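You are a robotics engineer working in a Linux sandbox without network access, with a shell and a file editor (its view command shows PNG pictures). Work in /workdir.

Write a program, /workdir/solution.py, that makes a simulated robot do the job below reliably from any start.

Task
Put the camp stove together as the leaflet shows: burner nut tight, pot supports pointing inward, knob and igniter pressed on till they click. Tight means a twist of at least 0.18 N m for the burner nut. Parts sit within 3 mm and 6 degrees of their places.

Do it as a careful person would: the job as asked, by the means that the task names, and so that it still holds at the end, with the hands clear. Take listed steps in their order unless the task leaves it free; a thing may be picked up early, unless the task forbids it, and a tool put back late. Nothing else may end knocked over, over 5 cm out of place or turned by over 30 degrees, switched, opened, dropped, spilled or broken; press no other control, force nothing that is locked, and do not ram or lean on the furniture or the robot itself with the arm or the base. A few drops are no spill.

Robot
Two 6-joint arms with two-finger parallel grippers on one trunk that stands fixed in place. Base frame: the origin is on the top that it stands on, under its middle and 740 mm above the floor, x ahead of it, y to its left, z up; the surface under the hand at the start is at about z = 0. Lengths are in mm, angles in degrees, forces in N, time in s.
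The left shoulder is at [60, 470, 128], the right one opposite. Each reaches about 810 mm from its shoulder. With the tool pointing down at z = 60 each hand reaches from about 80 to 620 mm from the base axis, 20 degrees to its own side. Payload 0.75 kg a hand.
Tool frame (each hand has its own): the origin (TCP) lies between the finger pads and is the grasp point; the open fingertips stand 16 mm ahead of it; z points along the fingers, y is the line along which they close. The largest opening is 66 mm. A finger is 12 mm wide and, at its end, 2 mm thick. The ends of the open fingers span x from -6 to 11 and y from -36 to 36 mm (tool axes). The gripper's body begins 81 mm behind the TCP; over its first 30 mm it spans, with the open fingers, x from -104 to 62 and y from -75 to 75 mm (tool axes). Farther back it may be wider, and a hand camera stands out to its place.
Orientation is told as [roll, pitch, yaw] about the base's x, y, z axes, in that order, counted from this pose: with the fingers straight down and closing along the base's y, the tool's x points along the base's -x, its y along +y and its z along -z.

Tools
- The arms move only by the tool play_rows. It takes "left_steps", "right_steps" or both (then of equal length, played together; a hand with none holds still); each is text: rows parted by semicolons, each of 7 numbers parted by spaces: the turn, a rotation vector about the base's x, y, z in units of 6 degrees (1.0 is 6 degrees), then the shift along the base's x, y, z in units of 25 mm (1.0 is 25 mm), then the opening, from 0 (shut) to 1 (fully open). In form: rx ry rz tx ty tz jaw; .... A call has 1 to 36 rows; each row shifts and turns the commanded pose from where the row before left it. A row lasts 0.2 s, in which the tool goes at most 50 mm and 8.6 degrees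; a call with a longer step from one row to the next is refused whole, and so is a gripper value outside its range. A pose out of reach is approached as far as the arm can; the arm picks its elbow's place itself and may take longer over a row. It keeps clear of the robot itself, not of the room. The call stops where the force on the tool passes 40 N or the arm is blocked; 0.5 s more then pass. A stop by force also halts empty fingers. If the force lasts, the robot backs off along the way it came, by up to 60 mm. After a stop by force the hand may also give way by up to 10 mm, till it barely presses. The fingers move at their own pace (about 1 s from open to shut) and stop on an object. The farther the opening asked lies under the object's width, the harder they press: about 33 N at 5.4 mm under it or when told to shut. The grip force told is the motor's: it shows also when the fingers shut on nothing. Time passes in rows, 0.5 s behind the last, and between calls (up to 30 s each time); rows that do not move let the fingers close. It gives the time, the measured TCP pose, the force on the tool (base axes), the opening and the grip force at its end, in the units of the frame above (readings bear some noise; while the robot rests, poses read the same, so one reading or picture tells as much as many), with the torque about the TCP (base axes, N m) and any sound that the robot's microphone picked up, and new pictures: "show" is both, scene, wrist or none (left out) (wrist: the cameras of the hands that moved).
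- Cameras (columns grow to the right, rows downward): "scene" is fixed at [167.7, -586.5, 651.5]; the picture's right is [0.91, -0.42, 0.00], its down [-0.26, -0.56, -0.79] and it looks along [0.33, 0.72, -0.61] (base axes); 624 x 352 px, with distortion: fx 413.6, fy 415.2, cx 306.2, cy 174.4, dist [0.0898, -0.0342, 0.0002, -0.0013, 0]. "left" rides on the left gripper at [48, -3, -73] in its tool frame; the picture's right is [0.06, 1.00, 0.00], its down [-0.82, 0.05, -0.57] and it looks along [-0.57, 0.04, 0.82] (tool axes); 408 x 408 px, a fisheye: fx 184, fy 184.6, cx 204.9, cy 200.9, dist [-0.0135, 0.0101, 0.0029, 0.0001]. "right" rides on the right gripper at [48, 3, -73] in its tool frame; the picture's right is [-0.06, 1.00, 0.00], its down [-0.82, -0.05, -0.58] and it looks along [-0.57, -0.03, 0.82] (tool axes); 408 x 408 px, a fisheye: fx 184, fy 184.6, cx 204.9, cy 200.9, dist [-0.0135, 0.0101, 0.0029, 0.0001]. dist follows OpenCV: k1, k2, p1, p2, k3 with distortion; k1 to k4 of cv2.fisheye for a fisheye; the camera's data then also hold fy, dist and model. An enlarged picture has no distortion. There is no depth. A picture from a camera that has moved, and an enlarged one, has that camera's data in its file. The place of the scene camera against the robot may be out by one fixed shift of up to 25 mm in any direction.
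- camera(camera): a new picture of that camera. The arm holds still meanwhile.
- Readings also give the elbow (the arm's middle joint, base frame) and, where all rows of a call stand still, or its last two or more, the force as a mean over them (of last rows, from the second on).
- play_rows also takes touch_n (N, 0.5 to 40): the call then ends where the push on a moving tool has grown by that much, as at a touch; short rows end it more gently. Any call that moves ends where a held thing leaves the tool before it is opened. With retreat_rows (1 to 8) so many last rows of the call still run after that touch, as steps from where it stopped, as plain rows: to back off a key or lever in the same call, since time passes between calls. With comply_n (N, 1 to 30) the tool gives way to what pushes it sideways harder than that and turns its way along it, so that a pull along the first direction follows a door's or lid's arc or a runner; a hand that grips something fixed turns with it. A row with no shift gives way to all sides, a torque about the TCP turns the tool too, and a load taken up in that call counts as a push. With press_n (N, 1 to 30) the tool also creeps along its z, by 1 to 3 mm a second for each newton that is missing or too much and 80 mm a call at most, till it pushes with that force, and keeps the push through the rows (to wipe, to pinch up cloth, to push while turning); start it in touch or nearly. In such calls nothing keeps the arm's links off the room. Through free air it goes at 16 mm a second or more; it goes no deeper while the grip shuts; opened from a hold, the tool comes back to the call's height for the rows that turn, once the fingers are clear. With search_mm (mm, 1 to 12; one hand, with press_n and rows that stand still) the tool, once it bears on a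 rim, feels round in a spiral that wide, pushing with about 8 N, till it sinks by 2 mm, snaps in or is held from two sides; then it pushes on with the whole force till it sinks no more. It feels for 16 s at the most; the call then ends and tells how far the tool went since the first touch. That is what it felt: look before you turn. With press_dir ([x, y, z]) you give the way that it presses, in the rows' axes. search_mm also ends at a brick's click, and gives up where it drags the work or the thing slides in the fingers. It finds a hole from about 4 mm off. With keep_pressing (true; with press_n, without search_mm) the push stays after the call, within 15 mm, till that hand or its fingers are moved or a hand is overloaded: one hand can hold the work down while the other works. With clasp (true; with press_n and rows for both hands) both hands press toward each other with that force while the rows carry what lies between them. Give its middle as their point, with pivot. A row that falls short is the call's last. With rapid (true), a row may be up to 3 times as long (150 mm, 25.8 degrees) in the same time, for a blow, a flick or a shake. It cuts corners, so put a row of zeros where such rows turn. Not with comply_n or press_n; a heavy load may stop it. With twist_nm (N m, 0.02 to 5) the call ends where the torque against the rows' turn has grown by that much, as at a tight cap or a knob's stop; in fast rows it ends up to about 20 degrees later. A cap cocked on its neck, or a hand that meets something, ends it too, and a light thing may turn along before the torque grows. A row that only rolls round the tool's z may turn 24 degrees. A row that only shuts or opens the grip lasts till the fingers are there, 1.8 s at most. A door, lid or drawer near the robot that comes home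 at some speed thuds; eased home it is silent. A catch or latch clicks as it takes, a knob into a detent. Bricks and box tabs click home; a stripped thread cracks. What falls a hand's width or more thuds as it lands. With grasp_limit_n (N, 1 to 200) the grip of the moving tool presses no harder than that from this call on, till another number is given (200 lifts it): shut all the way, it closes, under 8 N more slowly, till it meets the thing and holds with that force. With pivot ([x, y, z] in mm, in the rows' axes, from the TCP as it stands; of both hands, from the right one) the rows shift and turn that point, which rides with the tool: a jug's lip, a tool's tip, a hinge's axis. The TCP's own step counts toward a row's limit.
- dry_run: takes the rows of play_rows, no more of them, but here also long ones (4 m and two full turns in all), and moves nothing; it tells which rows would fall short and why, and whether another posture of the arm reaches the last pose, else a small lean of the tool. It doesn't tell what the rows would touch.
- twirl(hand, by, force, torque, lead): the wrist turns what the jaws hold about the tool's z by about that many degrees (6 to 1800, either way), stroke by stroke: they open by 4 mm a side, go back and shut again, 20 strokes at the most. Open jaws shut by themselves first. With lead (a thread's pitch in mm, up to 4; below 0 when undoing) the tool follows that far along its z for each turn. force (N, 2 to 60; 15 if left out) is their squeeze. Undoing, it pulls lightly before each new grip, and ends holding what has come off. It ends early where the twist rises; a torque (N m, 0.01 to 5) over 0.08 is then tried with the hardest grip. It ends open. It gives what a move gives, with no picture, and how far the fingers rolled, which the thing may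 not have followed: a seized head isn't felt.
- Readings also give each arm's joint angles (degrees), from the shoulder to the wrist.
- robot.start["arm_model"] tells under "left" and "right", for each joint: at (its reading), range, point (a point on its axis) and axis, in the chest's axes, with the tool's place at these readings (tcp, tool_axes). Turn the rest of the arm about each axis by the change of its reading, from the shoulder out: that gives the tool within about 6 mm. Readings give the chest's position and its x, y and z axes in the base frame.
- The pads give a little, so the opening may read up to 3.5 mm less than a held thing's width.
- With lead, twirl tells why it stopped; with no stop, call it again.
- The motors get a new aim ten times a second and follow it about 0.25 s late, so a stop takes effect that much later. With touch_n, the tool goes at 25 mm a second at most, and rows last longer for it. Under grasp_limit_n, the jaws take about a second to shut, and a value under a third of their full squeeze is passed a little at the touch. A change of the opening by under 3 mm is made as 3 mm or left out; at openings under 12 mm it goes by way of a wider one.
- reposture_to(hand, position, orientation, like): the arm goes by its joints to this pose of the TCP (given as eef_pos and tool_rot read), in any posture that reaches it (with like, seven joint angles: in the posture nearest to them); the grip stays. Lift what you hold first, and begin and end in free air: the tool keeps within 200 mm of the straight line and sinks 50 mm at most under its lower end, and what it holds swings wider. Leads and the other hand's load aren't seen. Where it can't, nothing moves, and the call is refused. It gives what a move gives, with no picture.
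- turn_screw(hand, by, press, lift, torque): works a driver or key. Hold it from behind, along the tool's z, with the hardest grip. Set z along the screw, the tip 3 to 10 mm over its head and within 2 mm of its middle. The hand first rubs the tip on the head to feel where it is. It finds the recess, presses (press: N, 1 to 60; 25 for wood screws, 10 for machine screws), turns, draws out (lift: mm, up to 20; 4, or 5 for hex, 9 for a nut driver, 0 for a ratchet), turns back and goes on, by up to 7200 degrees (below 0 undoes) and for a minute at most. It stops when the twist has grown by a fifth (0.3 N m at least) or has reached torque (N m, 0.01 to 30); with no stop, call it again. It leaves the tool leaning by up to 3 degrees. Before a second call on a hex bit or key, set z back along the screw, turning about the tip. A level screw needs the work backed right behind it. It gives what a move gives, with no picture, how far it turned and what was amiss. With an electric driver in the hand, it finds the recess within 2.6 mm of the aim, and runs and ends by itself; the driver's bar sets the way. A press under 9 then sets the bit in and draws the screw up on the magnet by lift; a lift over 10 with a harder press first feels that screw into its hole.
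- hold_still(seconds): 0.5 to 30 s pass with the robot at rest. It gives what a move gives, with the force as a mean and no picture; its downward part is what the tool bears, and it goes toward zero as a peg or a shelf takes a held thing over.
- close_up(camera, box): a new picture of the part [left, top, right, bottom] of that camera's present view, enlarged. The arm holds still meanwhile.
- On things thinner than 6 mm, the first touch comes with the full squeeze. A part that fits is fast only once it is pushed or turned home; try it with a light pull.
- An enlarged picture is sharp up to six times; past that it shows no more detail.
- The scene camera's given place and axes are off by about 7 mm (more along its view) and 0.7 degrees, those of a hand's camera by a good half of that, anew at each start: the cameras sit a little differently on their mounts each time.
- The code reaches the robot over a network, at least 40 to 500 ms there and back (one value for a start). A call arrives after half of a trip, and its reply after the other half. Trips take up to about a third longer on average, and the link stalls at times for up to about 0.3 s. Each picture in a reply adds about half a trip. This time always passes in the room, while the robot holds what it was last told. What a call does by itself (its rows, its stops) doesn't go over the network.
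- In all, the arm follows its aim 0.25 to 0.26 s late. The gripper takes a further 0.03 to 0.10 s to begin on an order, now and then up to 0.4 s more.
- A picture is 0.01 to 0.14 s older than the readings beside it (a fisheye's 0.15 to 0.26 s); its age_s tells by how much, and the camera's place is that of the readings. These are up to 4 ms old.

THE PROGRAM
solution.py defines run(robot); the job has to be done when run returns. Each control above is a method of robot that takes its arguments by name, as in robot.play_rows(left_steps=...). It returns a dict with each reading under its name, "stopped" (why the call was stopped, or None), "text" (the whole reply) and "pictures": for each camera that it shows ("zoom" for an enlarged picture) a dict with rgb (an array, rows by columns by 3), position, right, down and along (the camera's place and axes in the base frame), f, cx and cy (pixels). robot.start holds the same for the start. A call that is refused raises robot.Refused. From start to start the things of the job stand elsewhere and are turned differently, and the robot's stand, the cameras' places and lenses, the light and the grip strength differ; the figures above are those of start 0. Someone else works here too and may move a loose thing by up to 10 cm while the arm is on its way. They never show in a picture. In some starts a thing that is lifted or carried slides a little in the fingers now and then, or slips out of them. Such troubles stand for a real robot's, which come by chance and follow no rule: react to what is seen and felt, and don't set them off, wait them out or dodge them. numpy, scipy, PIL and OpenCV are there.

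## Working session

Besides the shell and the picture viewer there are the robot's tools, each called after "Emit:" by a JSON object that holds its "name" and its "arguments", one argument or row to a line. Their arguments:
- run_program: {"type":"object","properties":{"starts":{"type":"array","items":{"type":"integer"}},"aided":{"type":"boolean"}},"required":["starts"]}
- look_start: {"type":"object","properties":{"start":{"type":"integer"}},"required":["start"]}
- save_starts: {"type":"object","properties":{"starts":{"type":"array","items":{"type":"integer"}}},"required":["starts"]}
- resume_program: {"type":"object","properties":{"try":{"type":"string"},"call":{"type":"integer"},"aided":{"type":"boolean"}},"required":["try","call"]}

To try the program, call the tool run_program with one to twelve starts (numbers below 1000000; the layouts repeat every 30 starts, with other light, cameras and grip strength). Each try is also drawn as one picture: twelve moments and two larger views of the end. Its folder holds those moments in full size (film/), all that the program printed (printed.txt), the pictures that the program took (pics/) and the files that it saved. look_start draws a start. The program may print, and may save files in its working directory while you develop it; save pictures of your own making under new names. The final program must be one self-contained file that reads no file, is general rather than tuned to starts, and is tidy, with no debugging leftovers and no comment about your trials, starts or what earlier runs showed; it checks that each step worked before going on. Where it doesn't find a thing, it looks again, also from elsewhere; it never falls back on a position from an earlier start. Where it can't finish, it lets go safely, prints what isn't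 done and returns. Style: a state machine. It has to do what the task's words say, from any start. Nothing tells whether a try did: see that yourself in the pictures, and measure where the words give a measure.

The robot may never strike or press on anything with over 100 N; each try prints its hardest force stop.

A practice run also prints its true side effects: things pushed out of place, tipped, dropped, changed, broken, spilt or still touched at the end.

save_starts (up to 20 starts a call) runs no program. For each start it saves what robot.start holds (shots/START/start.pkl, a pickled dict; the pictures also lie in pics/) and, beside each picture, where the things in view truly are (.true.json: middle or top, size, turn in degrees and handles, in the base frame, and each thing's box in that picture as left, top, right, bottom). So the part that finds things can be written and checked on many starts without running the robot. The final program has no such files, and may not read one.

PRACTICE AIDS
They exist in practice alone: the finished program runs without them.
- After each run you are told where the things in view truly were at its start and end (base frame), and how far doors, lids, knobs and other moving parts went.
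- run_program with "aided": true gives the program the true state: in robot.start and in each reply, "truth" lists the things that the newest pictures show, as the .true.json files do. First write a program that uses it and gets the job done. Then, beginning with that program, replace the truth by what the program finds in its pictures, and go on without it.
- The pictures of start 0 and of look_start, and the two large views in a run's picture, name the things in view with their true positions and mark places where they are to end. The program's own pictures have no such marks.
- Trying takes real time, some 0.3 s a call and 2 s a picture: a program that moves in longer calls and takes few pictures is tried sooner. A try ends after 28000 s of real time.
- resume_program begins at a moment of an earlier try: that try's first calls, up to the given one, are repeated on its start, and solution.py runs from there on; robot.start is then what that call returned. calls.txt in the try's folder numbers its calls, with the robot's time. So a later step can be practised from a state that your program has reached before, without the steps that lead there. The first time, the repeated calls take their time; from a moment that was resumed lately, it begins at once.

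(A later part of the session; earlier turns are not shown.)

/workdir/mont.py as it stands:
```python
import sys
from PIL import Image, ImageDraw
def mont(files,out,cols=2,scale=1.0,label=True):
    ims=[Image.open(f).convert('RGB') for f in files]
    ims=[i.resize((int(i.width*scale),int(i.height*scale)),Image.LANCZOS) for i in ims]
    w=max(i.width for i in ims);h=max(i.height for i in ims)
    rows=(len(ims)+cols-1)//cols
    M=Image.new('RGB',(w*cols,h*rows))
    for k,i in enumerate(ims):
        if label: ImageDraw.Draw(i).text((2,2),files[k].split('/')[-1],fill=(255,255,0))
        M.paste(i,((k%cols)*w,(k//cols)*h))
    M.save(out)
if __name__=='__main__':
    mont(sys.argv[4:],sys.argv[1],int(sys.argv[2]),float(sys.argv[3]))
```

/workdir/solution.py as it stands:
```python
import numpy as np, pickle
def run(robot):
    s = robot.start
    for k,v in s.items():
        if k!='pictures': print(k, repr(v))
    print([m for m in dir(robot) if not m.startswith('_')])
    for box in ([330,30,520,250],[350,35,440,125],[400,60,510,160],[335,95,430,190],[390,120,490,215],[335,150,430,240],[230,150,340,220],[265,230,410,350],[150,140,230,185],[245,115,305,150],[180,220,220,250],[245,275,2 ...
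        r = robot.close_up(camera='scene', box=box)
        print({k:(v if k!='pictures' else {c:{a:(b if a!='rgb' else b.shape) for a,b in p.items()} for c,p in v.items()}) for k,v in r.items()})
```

View /workdir/t/a.png

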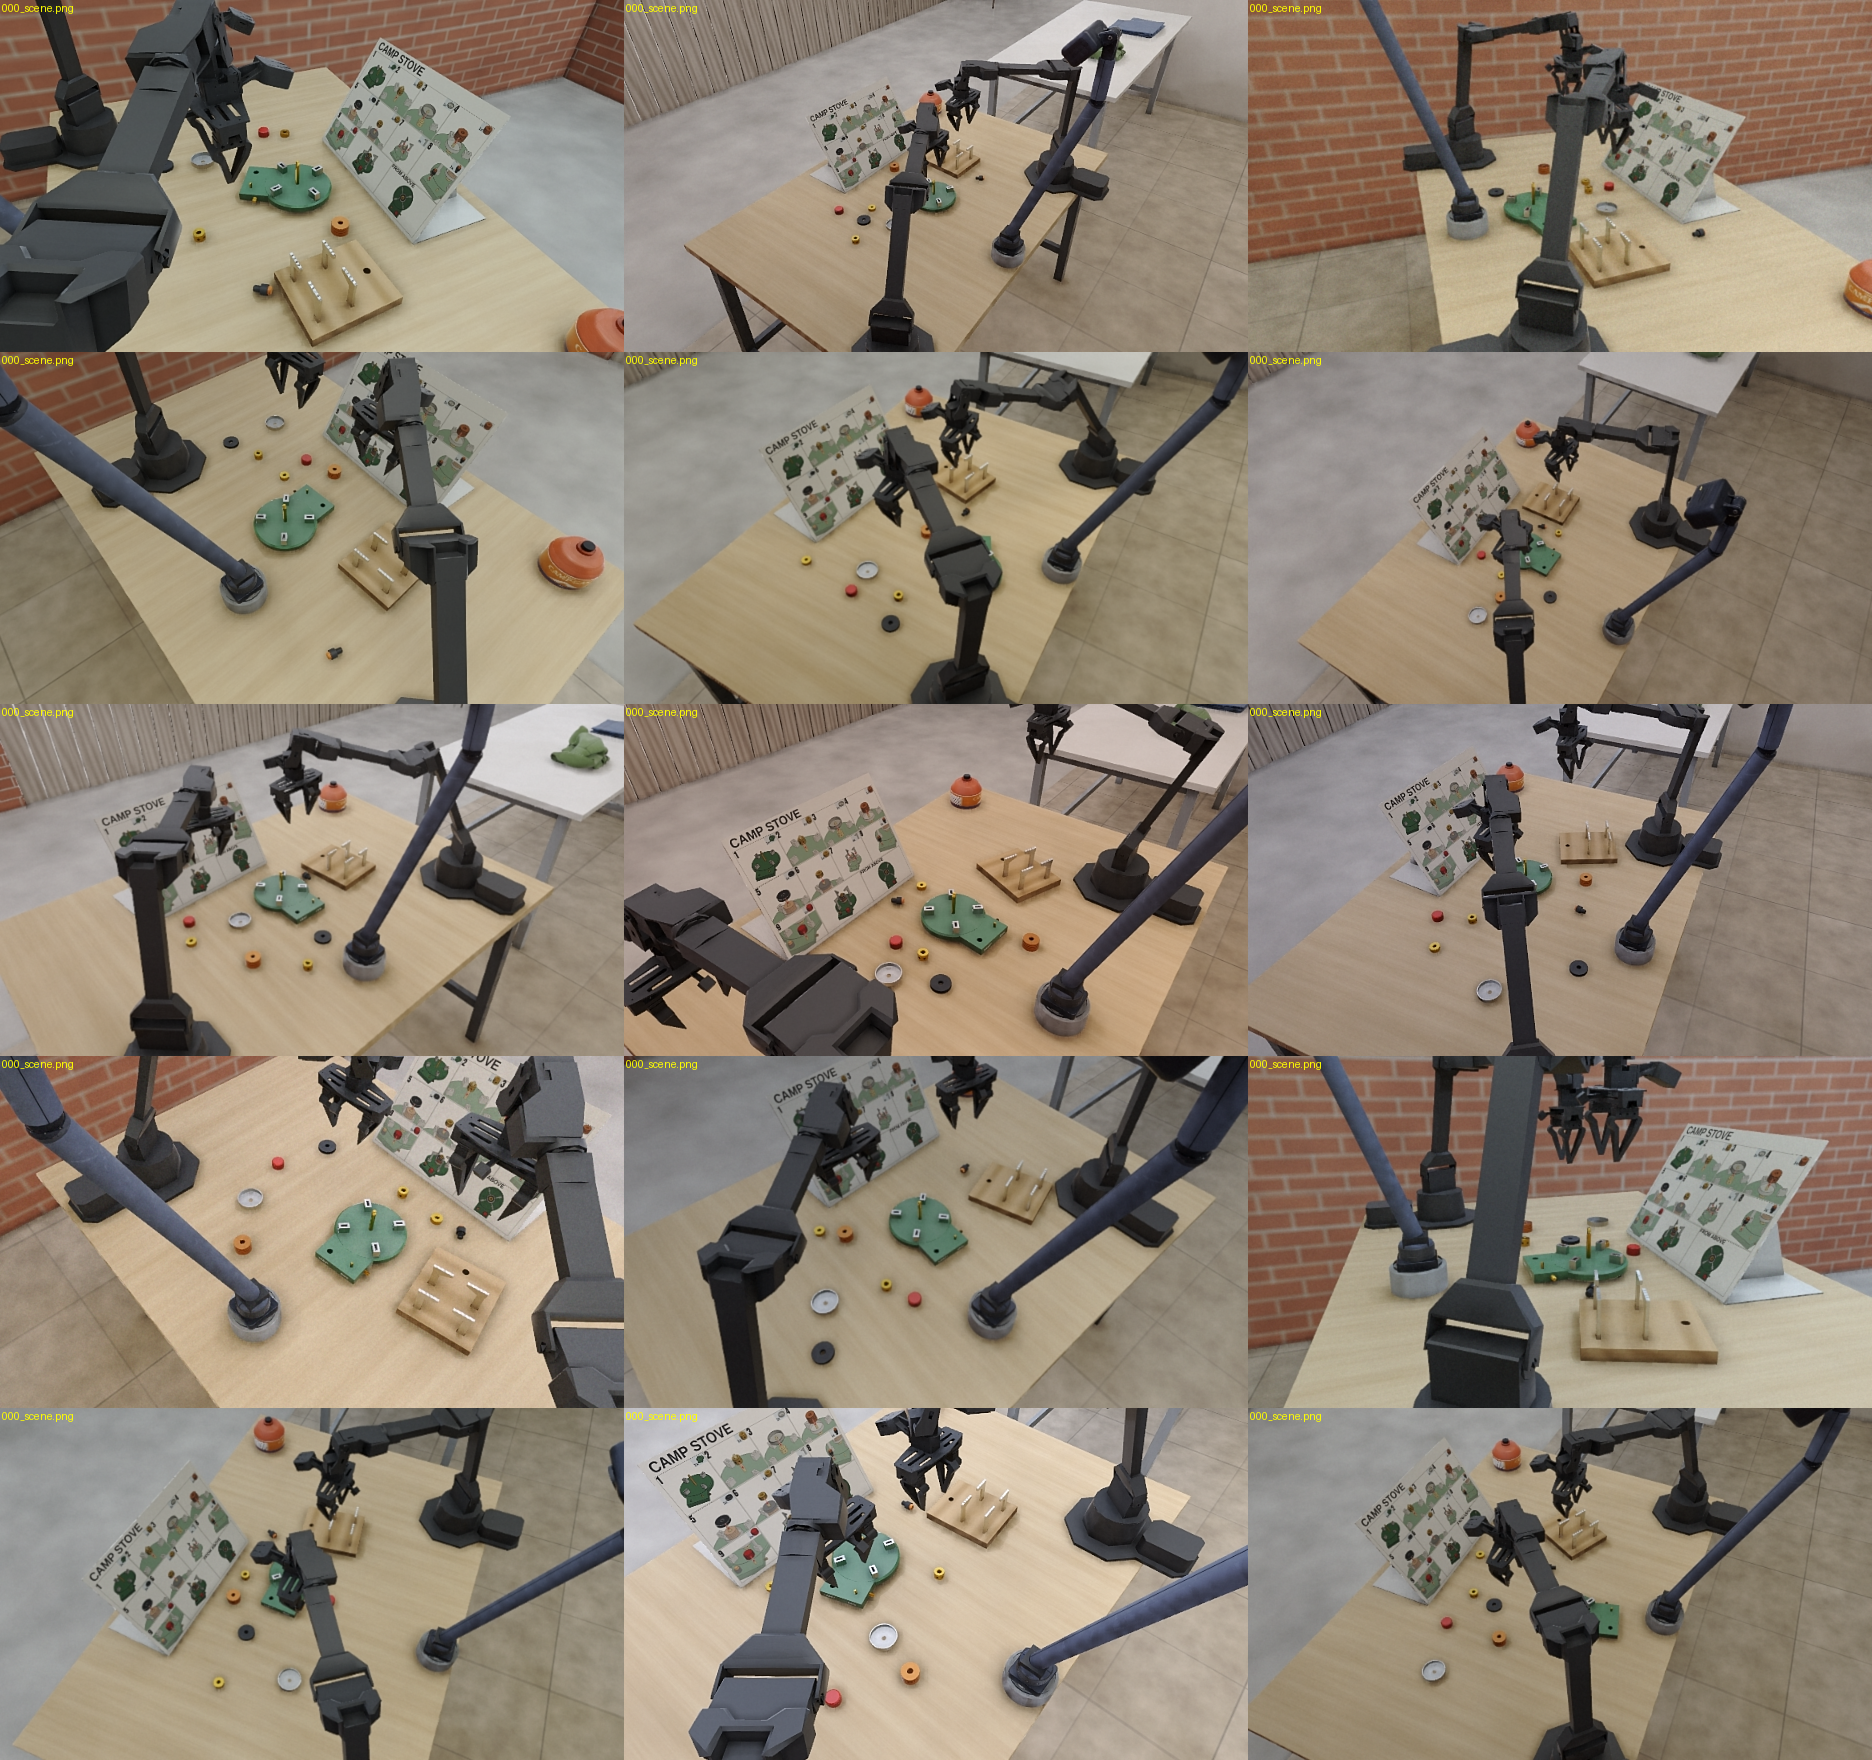

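```bash
cd /workdir; cat > lib0.py <<'EOF'
import numpy as np, pickle, time
from scipy.spatial.transform import Rotation as Rot
np.set_printoptions(precision=2, suppress=True, linewidth=160)
R0=np.diag([-1.,1,-1])
def rot(rpy): return Rot.from_euler('xyz',rpy,degrees=True).as_matrix()@R0
def pose(r,h): return np.array(r[h+'_eef_pos'],float), rot(r[h+'_tool_rot'])
def rows(dp,dR,jaw,step=30,ang=7,n=None):
    rv=np.degrees(Rot.from_matrix(dR).as_rotvec())
    n=n or int(max(1,np.ceil(np.linalg.norm(dp)/step),np.ceil(np.linalg.norm(rv)/ang)))
    return ';'.join([' '.join('%.4f'%v for v in list(rv/6/n)+list(np.array(dp)/25/n)+[jaw])]*n)
def show(r,h,tag=''):
    print(tag,r['time_s'],r[h+'_eef_pos'],r[h+'_tool_rot'],'F',r[h+'_force'],r[h+'_wrist_torque'],'w',r[h+'_width'],r[h+'_grasp_force'],r['stopped'])
def tr(r,name): return [t for t in r['truth'] if t['name']==name]
EOF
cat lib0.py > solution.py; cat >> solution.py <<'EOF'
def run(robot):
    r=robot.start; h='left'
    show(r,h,'start')
    def mv(dp,dR=np.eye(3),jaw=1,**k):
        r=robot.play_rows(left_steps=rows(dp,dR,jaw,**k)); show(r,h,str(dp)); return r
    r=mv([0,0,0]); print(r['text']); print(list(r))
    r=mv([0,0,0])
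    r=mv([50,0,0])
    r=mv([0,0,0])
    r=mv([0,0,0])
    r=mv([0,-50,0])
    r=mv([0,0,-50])
    for k in range(6): r=mv([1,0,0])
    for k in range(8): r=mv([-1,0,0])
    for k in range(6): r=mv([0,1,0])
    for k in range(8): r=mv([0,-1,0])
    for k in range(6): r=mv([0,0,1])
    for k in range(8): r=mv([0,0,-1])
    for k in range(4): r=mv([0,0,0],Rot.from_euler('y',1,degrees=True).as_matrix())
    for k in range(4): r=mv([0,0,0],Rot.from_euler('y',-1,degrees=True).as_matrix())
    r=robot.hold_still(seconds=2); show(r,h,'hold'); print(r['text'])
    d=robot.dry_run(left_steps=rows([400,-200,0],np.eye(3),1)); print(d)
    p,R=pose(r,h)
    r=mv(np.array([440,100,150])-p)
    c=robot.camera(camera='left'); print({k:v for k,v in c.items() if k not in('pictures','truth')}); print({k:v for k,v in c['pictures']['left'].items() if k!='rgb'})
    for box in ([104,20,304,220],[154,60,254,160],[170,170,238,238],[20,100,120,200],[0,0,408,408],[104,150,304,200]):
        c=robot.close_up(camera='left',box=box); z=c['pictures']['zoom']; print(c['text'],z['rgb'].shape,{k:v for k,v in z.items() if k!='rgb'})
EOF
```

```text
(no output)
```

Emit:
{"name": "run_program", "arguments": {
  "starts": [0],
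  "aided": true
}}

```text
start 0: the program ran to its end; ended at 74 s after 67 calls; force stops 0; side effects: none; picture: runs/003_start0/film.png
truly, at the start (base frame, mm): camp stove base middle [452.0, 102.0, 43.0], turned -121.0 degrees; brass air collar middle [229.0, 30.0, 9.0], turned 9.0 degrees; wind guard middle [295.0, 286.0, 7.0], turned -124.0 degrees; copper burner head middle [503.0, -64.0, 12.0], turned -4.0 degrees; flame disc middle [203.0, 301.0, 5.0], turned -80.0 degrees; pot support middle [359.0, -166.0, 43.0], turned 93.0 degrees; pot support middle [363.0, -234.0, 43.0], turned -87.0 degrees; pot support middle [424.0, -162.0, 43.0], turned 93.0 degrees; pot support middle [428.0, -230.0, 43.0], turned -87.0 degrees; burner nut middle [534.0, 325.0, 6.0], turned 3.0 degrees; red gas knob middle [480.0, 349.0, 10.0], turned 175.0 degrees; push igniter middle [302.0, -147.0, 10.0], turned 57.0 degrees; slotted wooden block middle [426.0, -196.0, 10.0], turned -87.0 degrees
truly, at the end (base frame, mm): camp stove base middle [452.0, 102.0, 43.0], turned -121.0 degrees; brass air collar middle [229.0, 30.0, 9.0], turned 9.0 degrees; wind guard middle [295.0, 286.0, 7.0], turned -124.0 degrees; copper burner head middle [503.0, -64.0, 12.0], turned -4.0 degrees; flame disc middle [203.0, 301.0, 5.0], turned -80.0 degrees; pot support middle [359.0, -166.0, 43.0], turned 93.0 degrees; pot support middle [363.0, -234.0, 43.0], turned -87.0 degrees; pot support middle [424.0, -162.0, 43.0], turned 93.0 degrees; pot support middle [428.0, -230.0, 43.0], turned -87.0 degrees; burner nut middle [534.0, 325.0, 6.0], turned 3.0 degrees; red gas knob middle [480.0, 349.0, 10.0], turned 175.0 degrees; push igniter middle [302.0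, -147.0, 10.0], turned 57.0 degrees; leaflet middle [715.0, 51.0, 133.0], turned -90.0 degrees; slotted wooden block middle [426.0, -196.0, 10.0], turned -87.0 degrees
iter', 'centre': [302.0, -147.0, 10.0], 'size': [20.0, 20.0, 33.0], 'yaw': 57.0, 'tilt': 90, 'foot_top_z': [-3.0, 23.0]}, {'name': 'slotted wooden block', 'centre': [426.0, -196.0, 10.0], 'size': [150.0, 180.0, 20.0], 'yaw': -87.0, 'tilt': 0, 'foot_top_z': [0.0, 20.0]}, {'name': 'leaflet', 'centre': [715.0, 51.0, 133.0], 'size': [420.0, 193.0, 265.0], 'yaw': -90.0, 'tilt': 0, 'foot_top_z': [0.0, 265.0]}], 'pictures': {}}
[ 94.  -40.1 -49.1] 69.8 [435.6, 101.4, 154.3] [0.4, 0.8, -0.1] F [-8.7, 8.3, -2.5] [-0.11, -0.04, 0.01] w 66.0 0.0 None
{'stopped': None, 'text': 'taken', 'taken': ''}
{'position': array([390.1,  97.8, 228.5]), 'right': array([-0.06,  1.  ,  0.01]), 'down': array([0.82, 0.04, 0.56]), 'along': array([ 0.56,  0.04, -0.83]), 'f': 184.0, 'cx': 204.9, 'cy': 200.9, 'fy': 184.6, 'dist': array([-0.01,  0.01,  0.  ,  0.  ]), 'model': 'fisheye', 'age_s': 0.21}
1.12 times; it has an f, cx and cy of its own (408, 408, 3) {'position': array([390.2,  97.8, 228.6]), 'right': array([-0.06,  1.  ,  0.01]), 'down': array([0.82, 0.04, 0.56]), 'along': array([ 0.56,  0.04, -0.83]), 'f': 206.0, 'cx': 206.4, 'cy': 376.5, 'age_s': 0.222}
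2.87 times; it has an f, cx and cy of its own (408, 408, 3) {'position': array([390.2,  97.7, 228.6]), 'right': array([-0.06,  1.  ,  0.01]), 'down': array([0.82, 0.04, 0.56]), 'along': array([ 0.56,  0.04, -0.83]), 'f': 528.5, 'cx': 207.4, 'cy': 526.8, 'age_s': 0.218}
5.85 times; it has an f, cx and cy of its own (408, 408, 3) {'position': array([390.3,  97.7, 228.6]), 'right': array([-0.06,  1.  ,  0.01]), 'down': array([0.82, 0.04, 0.56]), 'along': array([ 0.56,  0.04, -0.83]), 'f': 1075.7, 'cx': 209.6, 'cy': 184.7, 'age_s': 0.201}
1.04 times; it has an f, cx and cy of its own (408, 408, 3) {'position': array([390.3,  97.7, 228.6]), 'right': array([-0.06,  1.  ,  0.01]), 'down': array([0.82, 0.04, 0.56]), 'along': array([ 0.56,  0.04, -0.83]), 'f': 190.7, 'cx': 408.8, 'cy': 408.8, 'age_s': 0.217}
0.52 times; it has an f, cx and cy of its own (408, 408, 3) {'position': array([390.3,  97.7, 228.6]), 'right': array([-0.06,  1.  ,  0.01]), 'down': array([0.82, 0.04, 0.56]), 'along': array([ 0.56,  0.04, -0.83]), 'f': 95.1, 'cx': 203.8, 'cy': 203.8, 'age_s': 0.22}
1.77 times; it has an f, cx and cy of its own (408, 408, 3) {'position': array([390.4,  97.7, 228.6]), 'right': array([-0.06,  1.  ,  0.01]), 'down': array([0.82, 0.04, 0.56]), 'along': array([ 0.56,  0.04, -0.83]), 'f': 326.3, 'cx': 206.0, 'cy': 256.4, 'age_s': 0.219}
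```

```bash
cd /workdir; cut -c1-900 runs/002*/printed.txt; ls runs/002*/pics
```

```text
cut: 'runs/002*/printed.txt': No such file or directory
ls: cannot access 'runs/002*/pics': No such file or directory
```

```bash
cd /workdir; cut -c1-400 runs/003*/printed.txt | head -110; ls runs/003*/pics;  python3 mont.py t/a.png 4 1.2 runs/003*/pics/0[0-9]*_zoom.png $(ls runs/003*/pics/*_left.png | tail -1)
```

```text
start 0.0 [296.7, 191.9, 258.7] [0.6, 0.5, -0.3] F [0.0, 0.8, 0.7] [0.05, -0.02, 0.02] w 66.0 0.0 None
[0, 0, 0] 0.9 [296.6, 192.0, 258.7] [0.6, 0.5, -0.3] F [0.9, 0.1, 0.3] [0.13, 0.06, 0.01] w 66.0 0.1 None
time_s: 0.9
left_eef_pos: [296.6, 192.0, 258.7]
left_tool_rot: [0.6, 0.5, -0.3]
left_force: [0.9, 0.1, 0.3]
left_mean force: [0.85, -1.06, 0.68]
left_wrist_torque: [0.13, 0.06, 0.01]
left_width: 66.0
left_grasp_force: 0.1
left_joint angles: [49.6, 1.9, 0.0, 81.9, 0.0, 97.1, 49.3]
left_elbow: [105.0, 417.0, 426.1]
right_eef_pos: [268.1, -106.4, 274.2]
right_tool_rot: [-0.7, 0.5, 0.3]
right_force: [0.2, -0.1, 0.7]
right_mean force: [-0.03, 0.08, -0.11]
right_wrist_torque: [-0.02, -0.08, 0.0]
right_width: 66.0
right_grasp_force: 0.0
right_joint angles: [60.2, 13.9, 0.0, 62.8, 0.1, 104.2, 59.9]
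right_elbow: [124.9, -357.1, 405.1]
left joints allow a turn about the tool's z of: [220.0, -120.0]
chest position: [0.1, -0.0, 128.1]
chest axes: [[1.0, 0.0, 0.0], [0.0, 1.0, 0.0], [0.0, 0.0, 1.0]]
['stopped', 'text', 'time_s', 'left_eef_pos', 'left_tool_rot', 'left_force', 'left_mean force', 'left_wrist_torque', 'left_width', 'left_grasp_force', 'left_joint angles', 'left_elbow', 'right_eef_pos', 'right_tool_rot', 'right_force', 'right_mean force', 'right_wrist_torque', 'right_width', 'right_grasp_force', 'right_joint angles', 'right_elbow', "left joints allow a turn about the tool's z of",
[0, 0, 0] 2.0 [296.6, 192.0, 258.7] [0.6, 0.5, -0.3] F [0.0, -0.8, 0.0] [0.13, 0.06, 0.02] w 66.0 0.1 None
[50, 0, 0] 3.3 [344.9, 193.7, 258.4] [0.4, 0.4, -0.2] F [-5.9, 4.7, -3.6] [-0.09, -0.12, 0.0] w 66.0 0.0 None
[0, 0, 0] 4.4 [345.6, 193.0, 258.7] [0.4, 0.4, -0.3] F [-5.6, 4.0, -3.5] [-0.06, -0.14, 0.03] w 66.0 0.0 None
[0, 0, 0] 5.6 [345.7, 192.9, 258.9] [0.4, 0.4, -0.3] F [-3.9, 4.5, -4.5] [-0.07, -0.16, 0.03] w 66.0 0.0 None
[0, -50, 0] 6.9 [346.1, 143.3, 257.9] [0.5, 0.4, -0.5] F [-6.2, 5.9, -4.2] [-0.07, -0.1, 0.01] w 66.0 0.0 None
[0, 0, -50] 8.4 [347.8, 140.9, 200.5] [1.3, 1.1, -0.3] F [6.3, -7.8, 2.1] [0.12, 0.06, -0.02] w 66.0 0.0 None
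[1, 0, 0] 9.6 [347.7, 141.1, 200.3] [1.3, 1.1, -0.3] F [4.0, -3.8, 0.5] [0.02, 0.01, -0.04] w 66.0 0.0 None
[1, 0, 0] 10.6 [347.9, 141.3, 200.5] [1.2, 1.1, -0.3] F [0.6, -0.9, -2.4] [-0.11, -0.06, 0.05] w 66.0 0.0 None
[1, 0, 0] 11.7 [348.0, 141.3, 200.8] [1.2, 1.1, -0.3] F [0.0, -1.7, -1.7] [-0.06, -0.08, -0.04] w 66.0 0.1 None
[1, 0, 0] 12.9 [348.8, 142.3, 201.1] [1.2, 1.0, -0.3] F [-1.5, 1.2, -2.9] [-0.08, -0.08, 0.0] w 66.0 0.0 None
[1, 0, 0] 14.1 [350.0, 142.1, 203.1] [1.0, 0.9, -0.3] F [-3.1, 2.7, -3.5] [-0.13, -0.1, 0.05] w 66.0 0.1 None
[1, 0, 0] 15.3 [350.5, 142.4, 203.3] [0.9, 0.8, -0.3] F [-1.8, 1.6, -2.9] [-0.07, -0.11, 0.02] w 66.0 0.1 None
[-1, 0, 0] 16.4 [350.6, 142.3, 203.6] [0.9, 0.8, -0.3] F [-0.8, 0.6, -1.7] [-0.02, -0.04, -0.02] w 66.0 0.0 None
[-1, 0, 0] 17.5 [350.6, 142.2, 203.7] [0.9, 0.8, -0.3] F [1.9, -0.6, -0.1] [-0.03, -0.09, 0.03] w 66.0 0.1 None
[-1, 0, 0] 18.6 [350.6, 142.2, 203.8] [0.9, 0.8, -0.3] F [3.5, -4.4, 0.6] [0.02, -0.02, 0.02] w 66.0 0.0 None
[-1, 0, 0] 19.8 [350.0, 142.3, 203.4] [0.9, 0.9, -0.3] F [5.4, -6.2, 2.5] [0.03, 0.04, -0.01] w 66.0 0.0 None
[-1, 0, 0] 20.9 [349.2, 142.3, 202.5] [1.1, 1.0, -0.3] F [5.7, -5.7, 1.9] [0.15, 0.06, 0.02] w 66.0 0.2 None
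[-1, 0, 0] 22.0 [348.5, 142.4, 202.1] [1.1, 1.0, -0.3] F [6.1, -6.6, 2.3] [0.09, 0.09, 0.02] w 66.0 0.0 None
[-1, 0, 0] 23.2 [348.0, 142.2, 202.0] [1.2, 1.0, -0.3] F [6.7, -8.4, 2.9] [0.08, 0.05, -0.03] w 66.0 0.0 None
[-1, 0, 0] 24.3 [346.2, 142.5, 201.0] [1.3, 1.1, -0.3] F [6.7, -8.1, 2.8] [0.16, 0.08, -0.03] w 66.0 0.0 None
[0, 1, 0] 25.4 [345.6, 143.1, 200.6] [1.3, 1.1, -0.3] F [7.2, -7.0, 2.9] [0.08, 0.08, -0.03] w 66.0 0.0 None
[0, 1, 0] 26.6 [345.5, 143.2, 200.6] [1.2, 1.1, -0.3] F [6.9, -6.6, 2.6] [0.11, 0.08, 0.0] w 66.0 0.0 None
[0, 1, 0] 27.7 [344.8, 144.0, 201.3] [1.2, 1.1, -0.3] F [6.7, -7.4, 3.1] [0.14, 0.12, 0.02] w 66.0 0.0 None
[0, 1, 0] 28.8 [344.6, 144.6, 200.6] [1.2, 1.1, -0.3] F [6.2, -7.5, 2.0] [0.16, 0.08, 0.02] w 66.0 0.0 None
[0, 1, 0] 30.0 [344.6, 145.1, 201.5] [1.1, 1.0, -0.3] F [5.6, -7.9, 3.3] [0.09, 0.05, 0.0] w 66.0 0.1 None
[0, 1, 0] 31.2 [344.4, 146.1, 201.4] [1.2, 1.1, -0.3] F [6.2, -7.5, 2.4] [0.12, 0.12, 0.04] w 66.0 0.1 None
[0, -1, 0] 32.4 [344.3, 146.2, 201.5] [1.2, 1.1, -0.3] F [4.2, -4.2, 0.4] [0.06, 0.02, 0.01] w 66.0 0.0 None
[0, -1, 0] 33.4 [344.3, 146.2, 201.6] [1.1, 1.0, -0.2] F [2.3, -1.9, -0.8] [0.04, 0.02, 0.01] w 66.0 0.1 None
[0, -1, 0] 34.6 [344.4, 146.2, 201.9] [1.1, 1.0, -0.2] F [-1.4, 1.7, -4.0] [-0.09, -0.06, 0.03] w 66.0 0.1 None
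[0, -1, 0] 35.7 [344.3, 145.7, 202.0] [1.1, 1.0, -0.3] F [-1.3, 1.6, -3.4] [-0.11, -0.1, 0.01] w 66.0 0.0 None
[0, -1, 0] 36.8 [344.6, 145.4, 203.0] [0.9, 0.9, -0.3] F [-2.0, 3.3, -3.2] [-0.14, -0.14, -0.03] w 66.0 0.0 None
[0, -1, 0] 37.9 [344.2, 144.1, 204.7] [0.8, 0.7, -0.3] F [-4.3, 3.8, -3.5] [-0.13, -0.1, -0.02] w 66.0 0.0 None
[0, -1, 0] 39.0 [344.3, 144.0, 204.9] [0.8, 0.7, -0.3] F [-2.7, 3.6, -3.8] [-0.05, -0.13, -0.02] w 66.0 0.0 None
[0, -1, 0] 40.1 [344.2, 142.6, 207.1] [0.5, 0.5, -0.3] F [-4.2, 5.8, -2.6] [-0.15, -0.12, -0.02] w 66.0 0.1 None
[0, 0, 1] 41.3 [343.9, 142.5, 208.1] [0.5, 0.5, -0.3] F [-4.7, 5.3, -3.3] [-0.09, -0.13, -0.03] w 66.0 0.1 None
[0, 0, 1] 42.4 [344.0, 142.3, 209.0] [0.5, 0.5, -0.3] F [-3.5, 4.9, -3.6] [-0.09, -0.1, -0.02] w 66.0 0.1 None
[0, 0, 1] 43.6 [344.2, 142.0, 211.0] [0.5, 0.4, -0.3] F [-5.4, 6.2, -2.3] [-0.07, -0.14, -0.01] w 66.0 0.0 None
[0, 0, 1] 44.7 [344.2, 141.9, 211.3] [0.5, 0.5, -0.3] F [-4.0, 4.3, -3.6] [-0.17, -0.14, 0.0] w 66.0 0.1 None
[0, 0, 1] 45.8 [344.0, 142.3, 211.8] [0.6, 0.5, -0.3] F [-4.5, 5.2, -3.3] [-0.08, -0.12, -0.01] w 66.0 0.1 None
[0, 0, 1] 47.0 [343.9, 142.1, 213.2] [0.6, 0.5, -0.3] F [-3.5, 4.6, -3.8] [-0.12, -0.12, -0.02] w 66.0 0.1 None
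[0, 0, -1] 48.1 [343.9, 142.0, 213.3] [0.5, 0.5, -0.3] F [-3.3, 4.8, -2.6] [-0.03, 0.0, 0.0] w 66.0 0.0 None
[0, 0, -1] 49.1 [344.1, 141.6, 213.3] [0.5, 0.5, -0.3] F [0.0, 0.3, 0.8] [0.12, 0.13, -0.02] w 66.0 0.1 None
[0, 0, -1] 50.2 [344.5, 141.4, 213.2] [0.4, 0.4, -0.3] F [0.4, -0.1, 1.6] [0.12, 0.09, -0.01] w 66.0 0.0 None
[0, 0, -1] 51.3 [344.8, 141.0, 213.0] [0.3, 0.3, -0.3] F [0.5, -0.9, 2.5] [0.12, 0.14, 0.0] w 66.0 0.1 None
[0, 0, -1] 52.5 [344.7, 140.8, 211.8] [0.3, 0.3, -0.3] F [2.4, -1.6, 2.3] [0.16, 0.1, -0.03] w 66.0 0.0 None
[0, 0, -1] 53.6 [344.8, 141.0, 210.8] [0.3, 0.3, -0.3] F [1.7, -1.8, 2.8] [0.11, 0.09, 0.01] w 66.0 0.1 None
[0, 0, -1] 54.9 [344.6, 140.7, 209.3] [0.3, 0.3, -0.3] F [2.3, -2.7, 2.2] [0.1, 0.08, -0.04] w 66.0 0.2 None
[0, 0, -1] 56.0 [344.7, 141.0, 208.2] [0.4, 0.4, -0.3] F [2.5, -2.1, 3.0] [0.09, 0.13, 0.01] w 66.0 0.0 None
[0, 0, 0] 57.1 [343.2, 141.9, 206.5] [0.7, 1.2, -0.3] F [-4.4, 5.3, -2.8] [-0.05, -0.14, 0.0] w 66.0 0.0 None
[0, 0, 0] 58.2 [343.5, 141.1, 205.9] [0.6, 2.1, -0.3] F [-4.5, 6.5, -3.3] [-0.06, -0.19, 0.04] w 66.0 0.1 None
[0, 0, 0] 59.3 [343.0, 141.4, 205.5] [0.6, 3.4, -0.2] F [-5.7, 5.6, -3.2] [-0.09, -0.18, 0.01] w 66.0 0.1 None
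[0, 0, 0] 60.4 [343.3, 141.1, 206.1] [0.5, 4.3, -0.2] F [-5.5, 5.2, -2.6] [-0.05, -0.14, 0.01] w 66.0 0.1 None
[0, 0, 0] 61.5 [345.3, 140.7, 206.3] [0.5, 3.7, -0.2] F [1.2, -1.6, 2.1] [0.07, 0.18, -0.03] w 66.0 0.1 None
[0, 0, 0] 62.6 [345.7, 140.2, 202.1] [0.8, 3.1, -0.2] F [6.2, -5.8, 3.0] [0.05, 0.17, -0.04] w 66.0 0.1 None
[0, 0, 0] 63.7 [345.6, 139.6, 198.9] [1.2, 2.3, -0.2] F [6.0, -7.2, 2.9] [0.09, 0.2, 0.01] w 66.0 0.1 None
[0, 0, 0] 64.8 [346.0, 139.9, 198.8] [1.1, 1.4, -0.2] F [6.8, -8.2, 2.1] [0.06, 0.17, 0.0] w 66.0 0.0 None
hold 67.7 [346.0, 140.1, 199.1] [1.1, 1.3, -0.2] F [5.9, -5.9, 2.4] [0.04, 0.17, -0.03] w 66.0 0.0 None
time_s: 67.7
left_eef_pos: [346.0, 140.1, 199.1]
left_tool_rot: [1.1, 1.3, -0.2]
left_force: [5.9, -5.9, 2.4]
left_mean force: [6.38, -6.76, 2.08]
left_wrist_torque: [0.04, 0.17, -0.03]
left_width: 66.0
left_grasp_force: 0.0
left_joint angles: [49.0, 16.6, 0.0, 73.4, 0.3, 91.7, 48.7]
left_elbow: [153.9, 362.0, 399.0]
right_eef_pos: [267.9, -106.6, 273.8]
right_tool_rot: [-0.7, 0.7, 0.3]
right_force: [-0.1, -0.6, -1.1]
right_mean force: [0.07, -0.13, 0.15]
right_wrist_torque: [0.03, -0.01, -0.01]
right_width: 66.0
right_grasp_force: 0.0
right_joint angles: [60.1, 13.9, 0.0, 62.8, 0.3, 104.2, 59.9]
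right_elbow: [124.9, -357.1, 405.1]
chest position: [0.1, -0.0, 128.1]
chest axes: [[1.0, 0.0, 0.0], [0.0, 1.0, 0.0], [0.0, 0.0, 1.0]]
{'stopped': None, 'text': 'left hand would fall short: row 4, 5, 6, 7, 8, 9, 10, 11, 12, 13, 14, 15 (row 4: the arm is stretched; short by 12.0 mm and 0.0 degrees; no clear posture reaches the last pose from here)', 'left hand would fall short': 'row 4, 5, 6, 7, 8, 9, 10, 11, 12, 13, 14, 15 (row 4: the arm is stretched; short by 12.0 mm and 0.0 degrees; no clear posture reaches the last pose from 
[ 94.  -40.1 -49.1] 69.8 [435.6, 101.4, 154.3] [0.4, 0.8, -0.1] F [-8.7, 8.3, -2.5] [-0.11, -0.04, 0.01] w 66.0 0.0 None
{'stopped': None, 'text': 'taken', 'taken': ''}
{'position': array([390.1,  97.8, 228.5]), 'right': array([-0.06,  1.  ,  0.01]), 'down': array([0.82, 0.04, 0.56]), 'along': array([ 0.56,  0.04, -0.83]), 'f': 184.0, 'cx': 204.9, 'cy': 200.9, 'fy': 184.6, 'dist': array([-0.01,  0.01,  0.  ,  0.  ]), 'model': 'fisheye', 'age_s': 0.21}
1.12 times; it has an f, cx and cy of its own (408, 408, 3) {'position': array([390.2,  97.8, 228.6]), 'right': array([-0.06,  1.  ,  0.01]), 'down': array([0.82, 0.04, 0.56]), 'along': array([ 0.56,  0.04, -0.83]), 'f': 206.0, 'cx': 206.4, 'cy': 376.5, 'age_s': 0.222}
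2.87 times; it has an f, cx and cy of its own (408, 408, 3) {'position': array([390.2,  97.7, 228.6]), 'right': array([-0.06,  1.  ,  0.01]), 'down': array([0.82, 0.04, 0.56]), 'along': array([ 0.56,  0.04, -0.83]), 'f': 528.5, 'cx': 207.4, 'cy': 526.8, 'age_s': 0.218}
5.85 times; it has an f, cx and cy of its own (408, 408, 3) {'position': array([390.3,  97.7, 228.6]), 'right': array([-0.06,  1.  ,  0.01]), 'down': array([0.82, 0.04, 0.56]), 'along': array([ 0.56,  0.04, -0.83]), 'f': 1075.7, 'cx': 209.6, 'cy': 184.7, 'age_s': 0.201}
000_left.json
000_left.png
000_right.json
000_right.png
000_scene.json
000_scene.png
073_left.json
073_left.png
074_zoom.json
074_zoom.png
075_zoom.json
075_zoom.png
076_zoom.json
076_zoom.png
077_zoom.json
077_zoom.png
078_zoom.json
078_zoom.png
080_zoom.json
080_zoom.png
```

View /workdir/t/a.png

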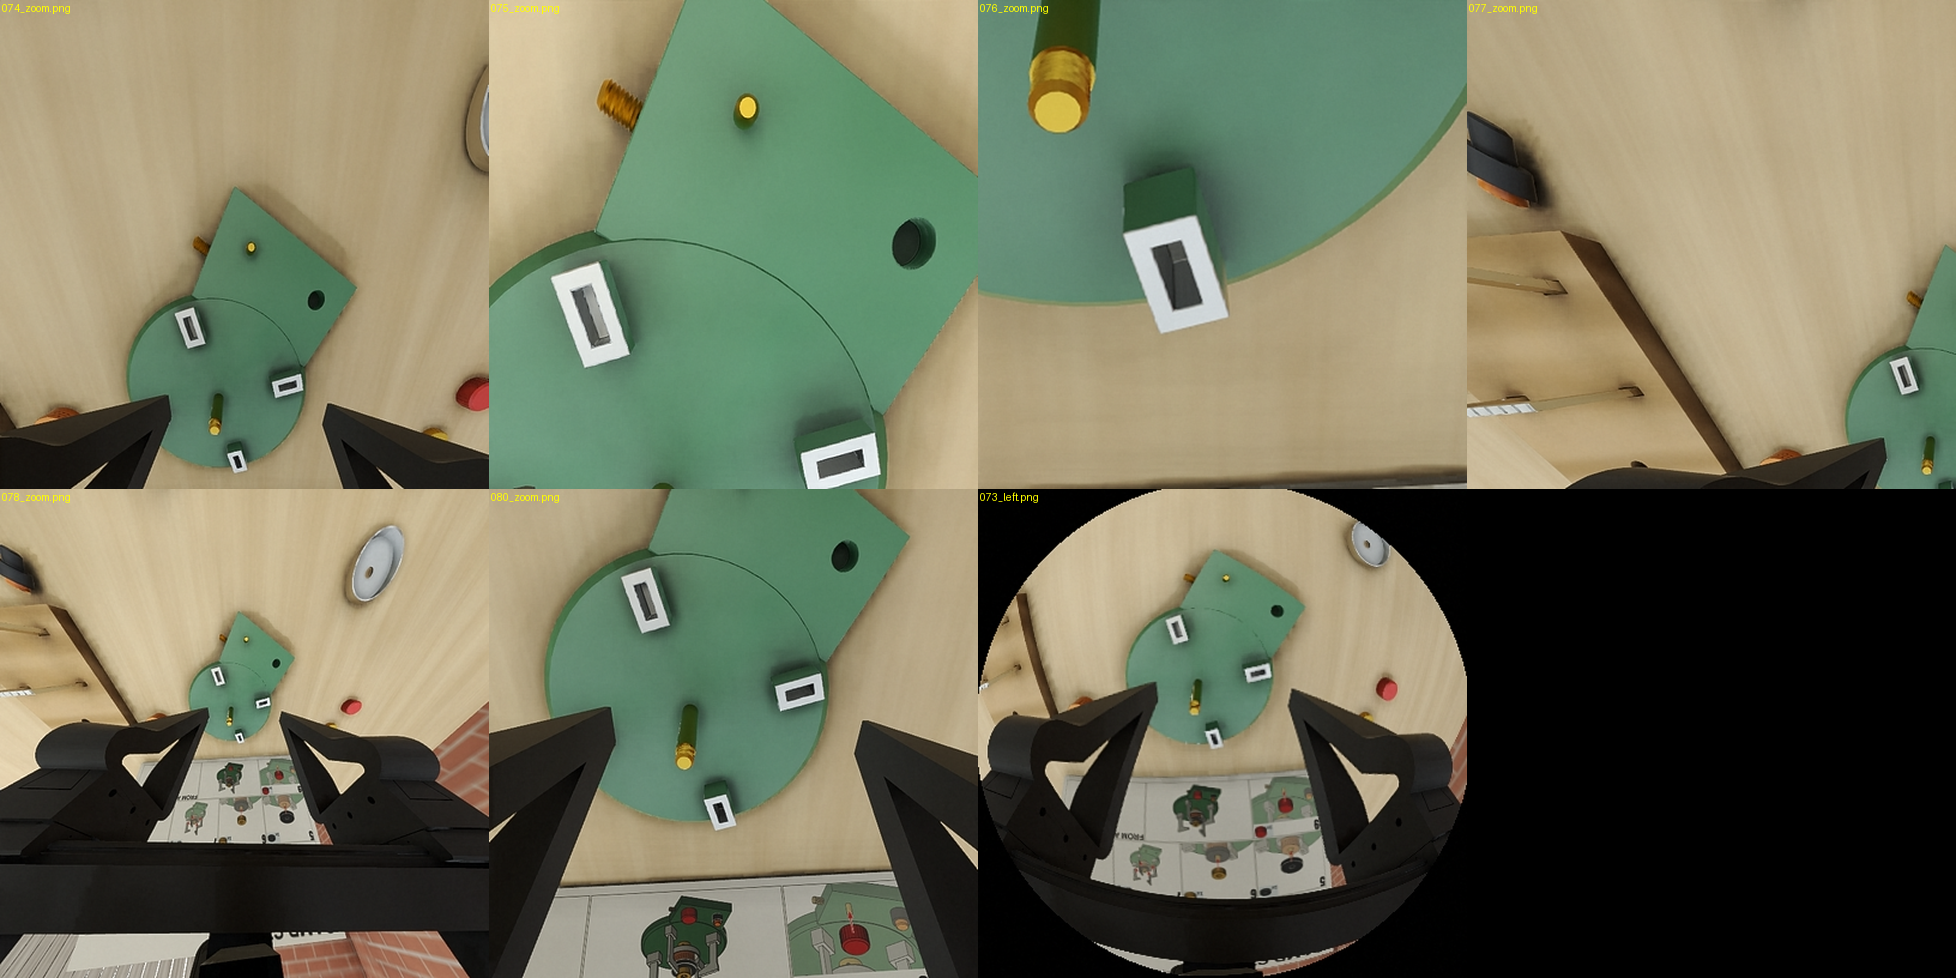

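```bash
cd /workdir; cat >> lib0.py <<'EOF'
def Rz(a): return Rot.from_euler('z',a,degrees=True).as_matrix()
def Ry(a): return Rot.from_euler('y',a,degrees=True).as_matrix()
def Rx(a): return Rot.from_euler('x',a,degrees=True).as_matrix()
def tool(yaw,tilt=0,side=0): return Rz(yaw)@Ry(-tilt)@Rx(side)@R0
LOG=[]
class A:
    def __init__(s,robot,h):
        s.robot=robot;s.h=h;s.r=robot.start;s.p,s.R=pose(s.r,h);s.jaw=1
        c=s.r['pictures'][h]; Rc=np.array([c['right'],c['down'],c['along']]).T
        s.Rm=s.R.T@Rc; s.pm=s.R.T@(np.array(c['position'])-s.p)
        s.yaw=0
    def go(s,p,R=None,jaw=None,hold=1,step=30,ang=7,**k):
        R=s.R if R is None else R
        if jaw is not None: s.jaw=jaw
        t=rows(np.array(p,float)-s.p,R@s.R.T,s.jaw,step=step,ang=ang)+(';0 0 0 0 0 0 %.3f'%s.jaw)*hold
        s.r=s.robot.play_rows(**{s.h+'_steps':t},**k); s.p=np.array(p,float); s.R=R
        LOG.append(dict(kind='move',h=s.h,cp=s.p,cR=s.R,r=s.r))
        if s.r['stopped'] or 'short' in s.r['text']: print('!!',s.r['text'])
        return s.r
    def zoom(s,pt,rad,tag=''):
        p,R=pose(s.r,s.h); Rc=R@s.Rm; pc=p+R@s.pm
        v=Rc.T@(np.array(pt,float)-pc); d=np.linalg.norm(v); th=np.arccos(v[2]/d); n=v[:2]/np.linalg.norm(v[:2])
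        u=np.array([204.9,200.9])+184*th*n; w=184*np.arctan(rad/d)
        box=[int(max(0,u[0]-w)),int(max(0,u[1]-w)),int(min(408,u[0]+w)),int(min(408,u[1]+w))]
        c=s.robot.close_up(camera=s.h,box=box)
        LOG.append(dict(kind='zoom',h=s.h,r=s.r,pic=c['pictures']['zoom'],truth=c.get('truth'),tag=tag,box=box,cp=s.p,cR=s.R)); return c
    def pic(s,tag=''):
        c=s.robot.camera(camera=s.h)
        LOG.append(dict(kind='pic',h=s.h,r=s.r,pic=c['pictures'][s.h],truth=c.get('truth'),tag=tag,cp=s.p,cR=s.R)); return c
def save(robot): pickle.dump(dict(start=robot.start,log=LOG),open('log.pkl','wb'))
EOF
cat lib0.py > solution.py; cat >> solution.py <<'EOF'
def run(robot):
    L,Rr=A(robot,'left'),A(robot,'right')
    b=tr(robot.start,'camp stove base')[0]
    a=np.radians(b['yaw']+90); c=np.array(b['centre'])*[1,1,0]; post=c+23*np.array([np.cos(a),np.sin(a),0])
    L.go([300,330,260]); Rr.go([300,-330,260])
    rng=np.random.default_rng(1)
    for arm,sg in ((L,1),(Rr,-1)):
        az=-60*sg
        for yaw,tilt,side,d in [(0,0,0,(0,0,220)),(0,0,0,(0,0,160)),(0,0,0,(0,0,115)),(45,0,0,(0,0,125)),(90,0,0,(0,0,125)),(140,0,0,(0,0,125)),(70,0,0,(-60,0,135)),(-45,0,0,(0,0,125)),(-90,0,0,(0,0,125)),(-140,0,0,(0,0,125)),(-70,0,0,(-60,0,135)),
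                                (0,20,0,(-60,0,130)),(0,40,0,(-100,0,130)),(0,-20,0,(0,0,150)),(0,0,20,(0,-40,150)),(0,0,-20,(0,40,150)),(0,-25,0,(-30,0,250)),(0,0,0,(-150,0,120)),(0,0,0,(-150,0,120))]:
            p=post+Rz(az)@np.array(d,float)
            arm.go(p,tool(az+yaw,tilt,side),hold=2)
            show(arm.r,arm.h)
            arm.zoom(c+[0,0,25],110,'base')
        arm.go(post+[0,0,120],tool(az),hold=2)
        for k in range(4):
            arm.zoom(post+Rz(b['yaw']+45+90*k)@[60,0,36],25,'socket')
        arm.zoom(post+[0,0,75],20,'post')
        p,R=pose(arm.r,arm.h)
        arm.zoom(p+R@[0,0,10],45,'fingers')
        arm.zoom(p+R@[0,33,12],15,'finger')
        for j in (0.5,0):
            arm.go(arm.p,jaw=j,hold=6); show(arm.r,arm.h)
            arm.zoom(p+R@[0,0,10],45,'fingers')
        arm.go([300,330*sg,260],tool(0),jaw=1)
    save(robot)
EOF
```

```text
(no output)
```

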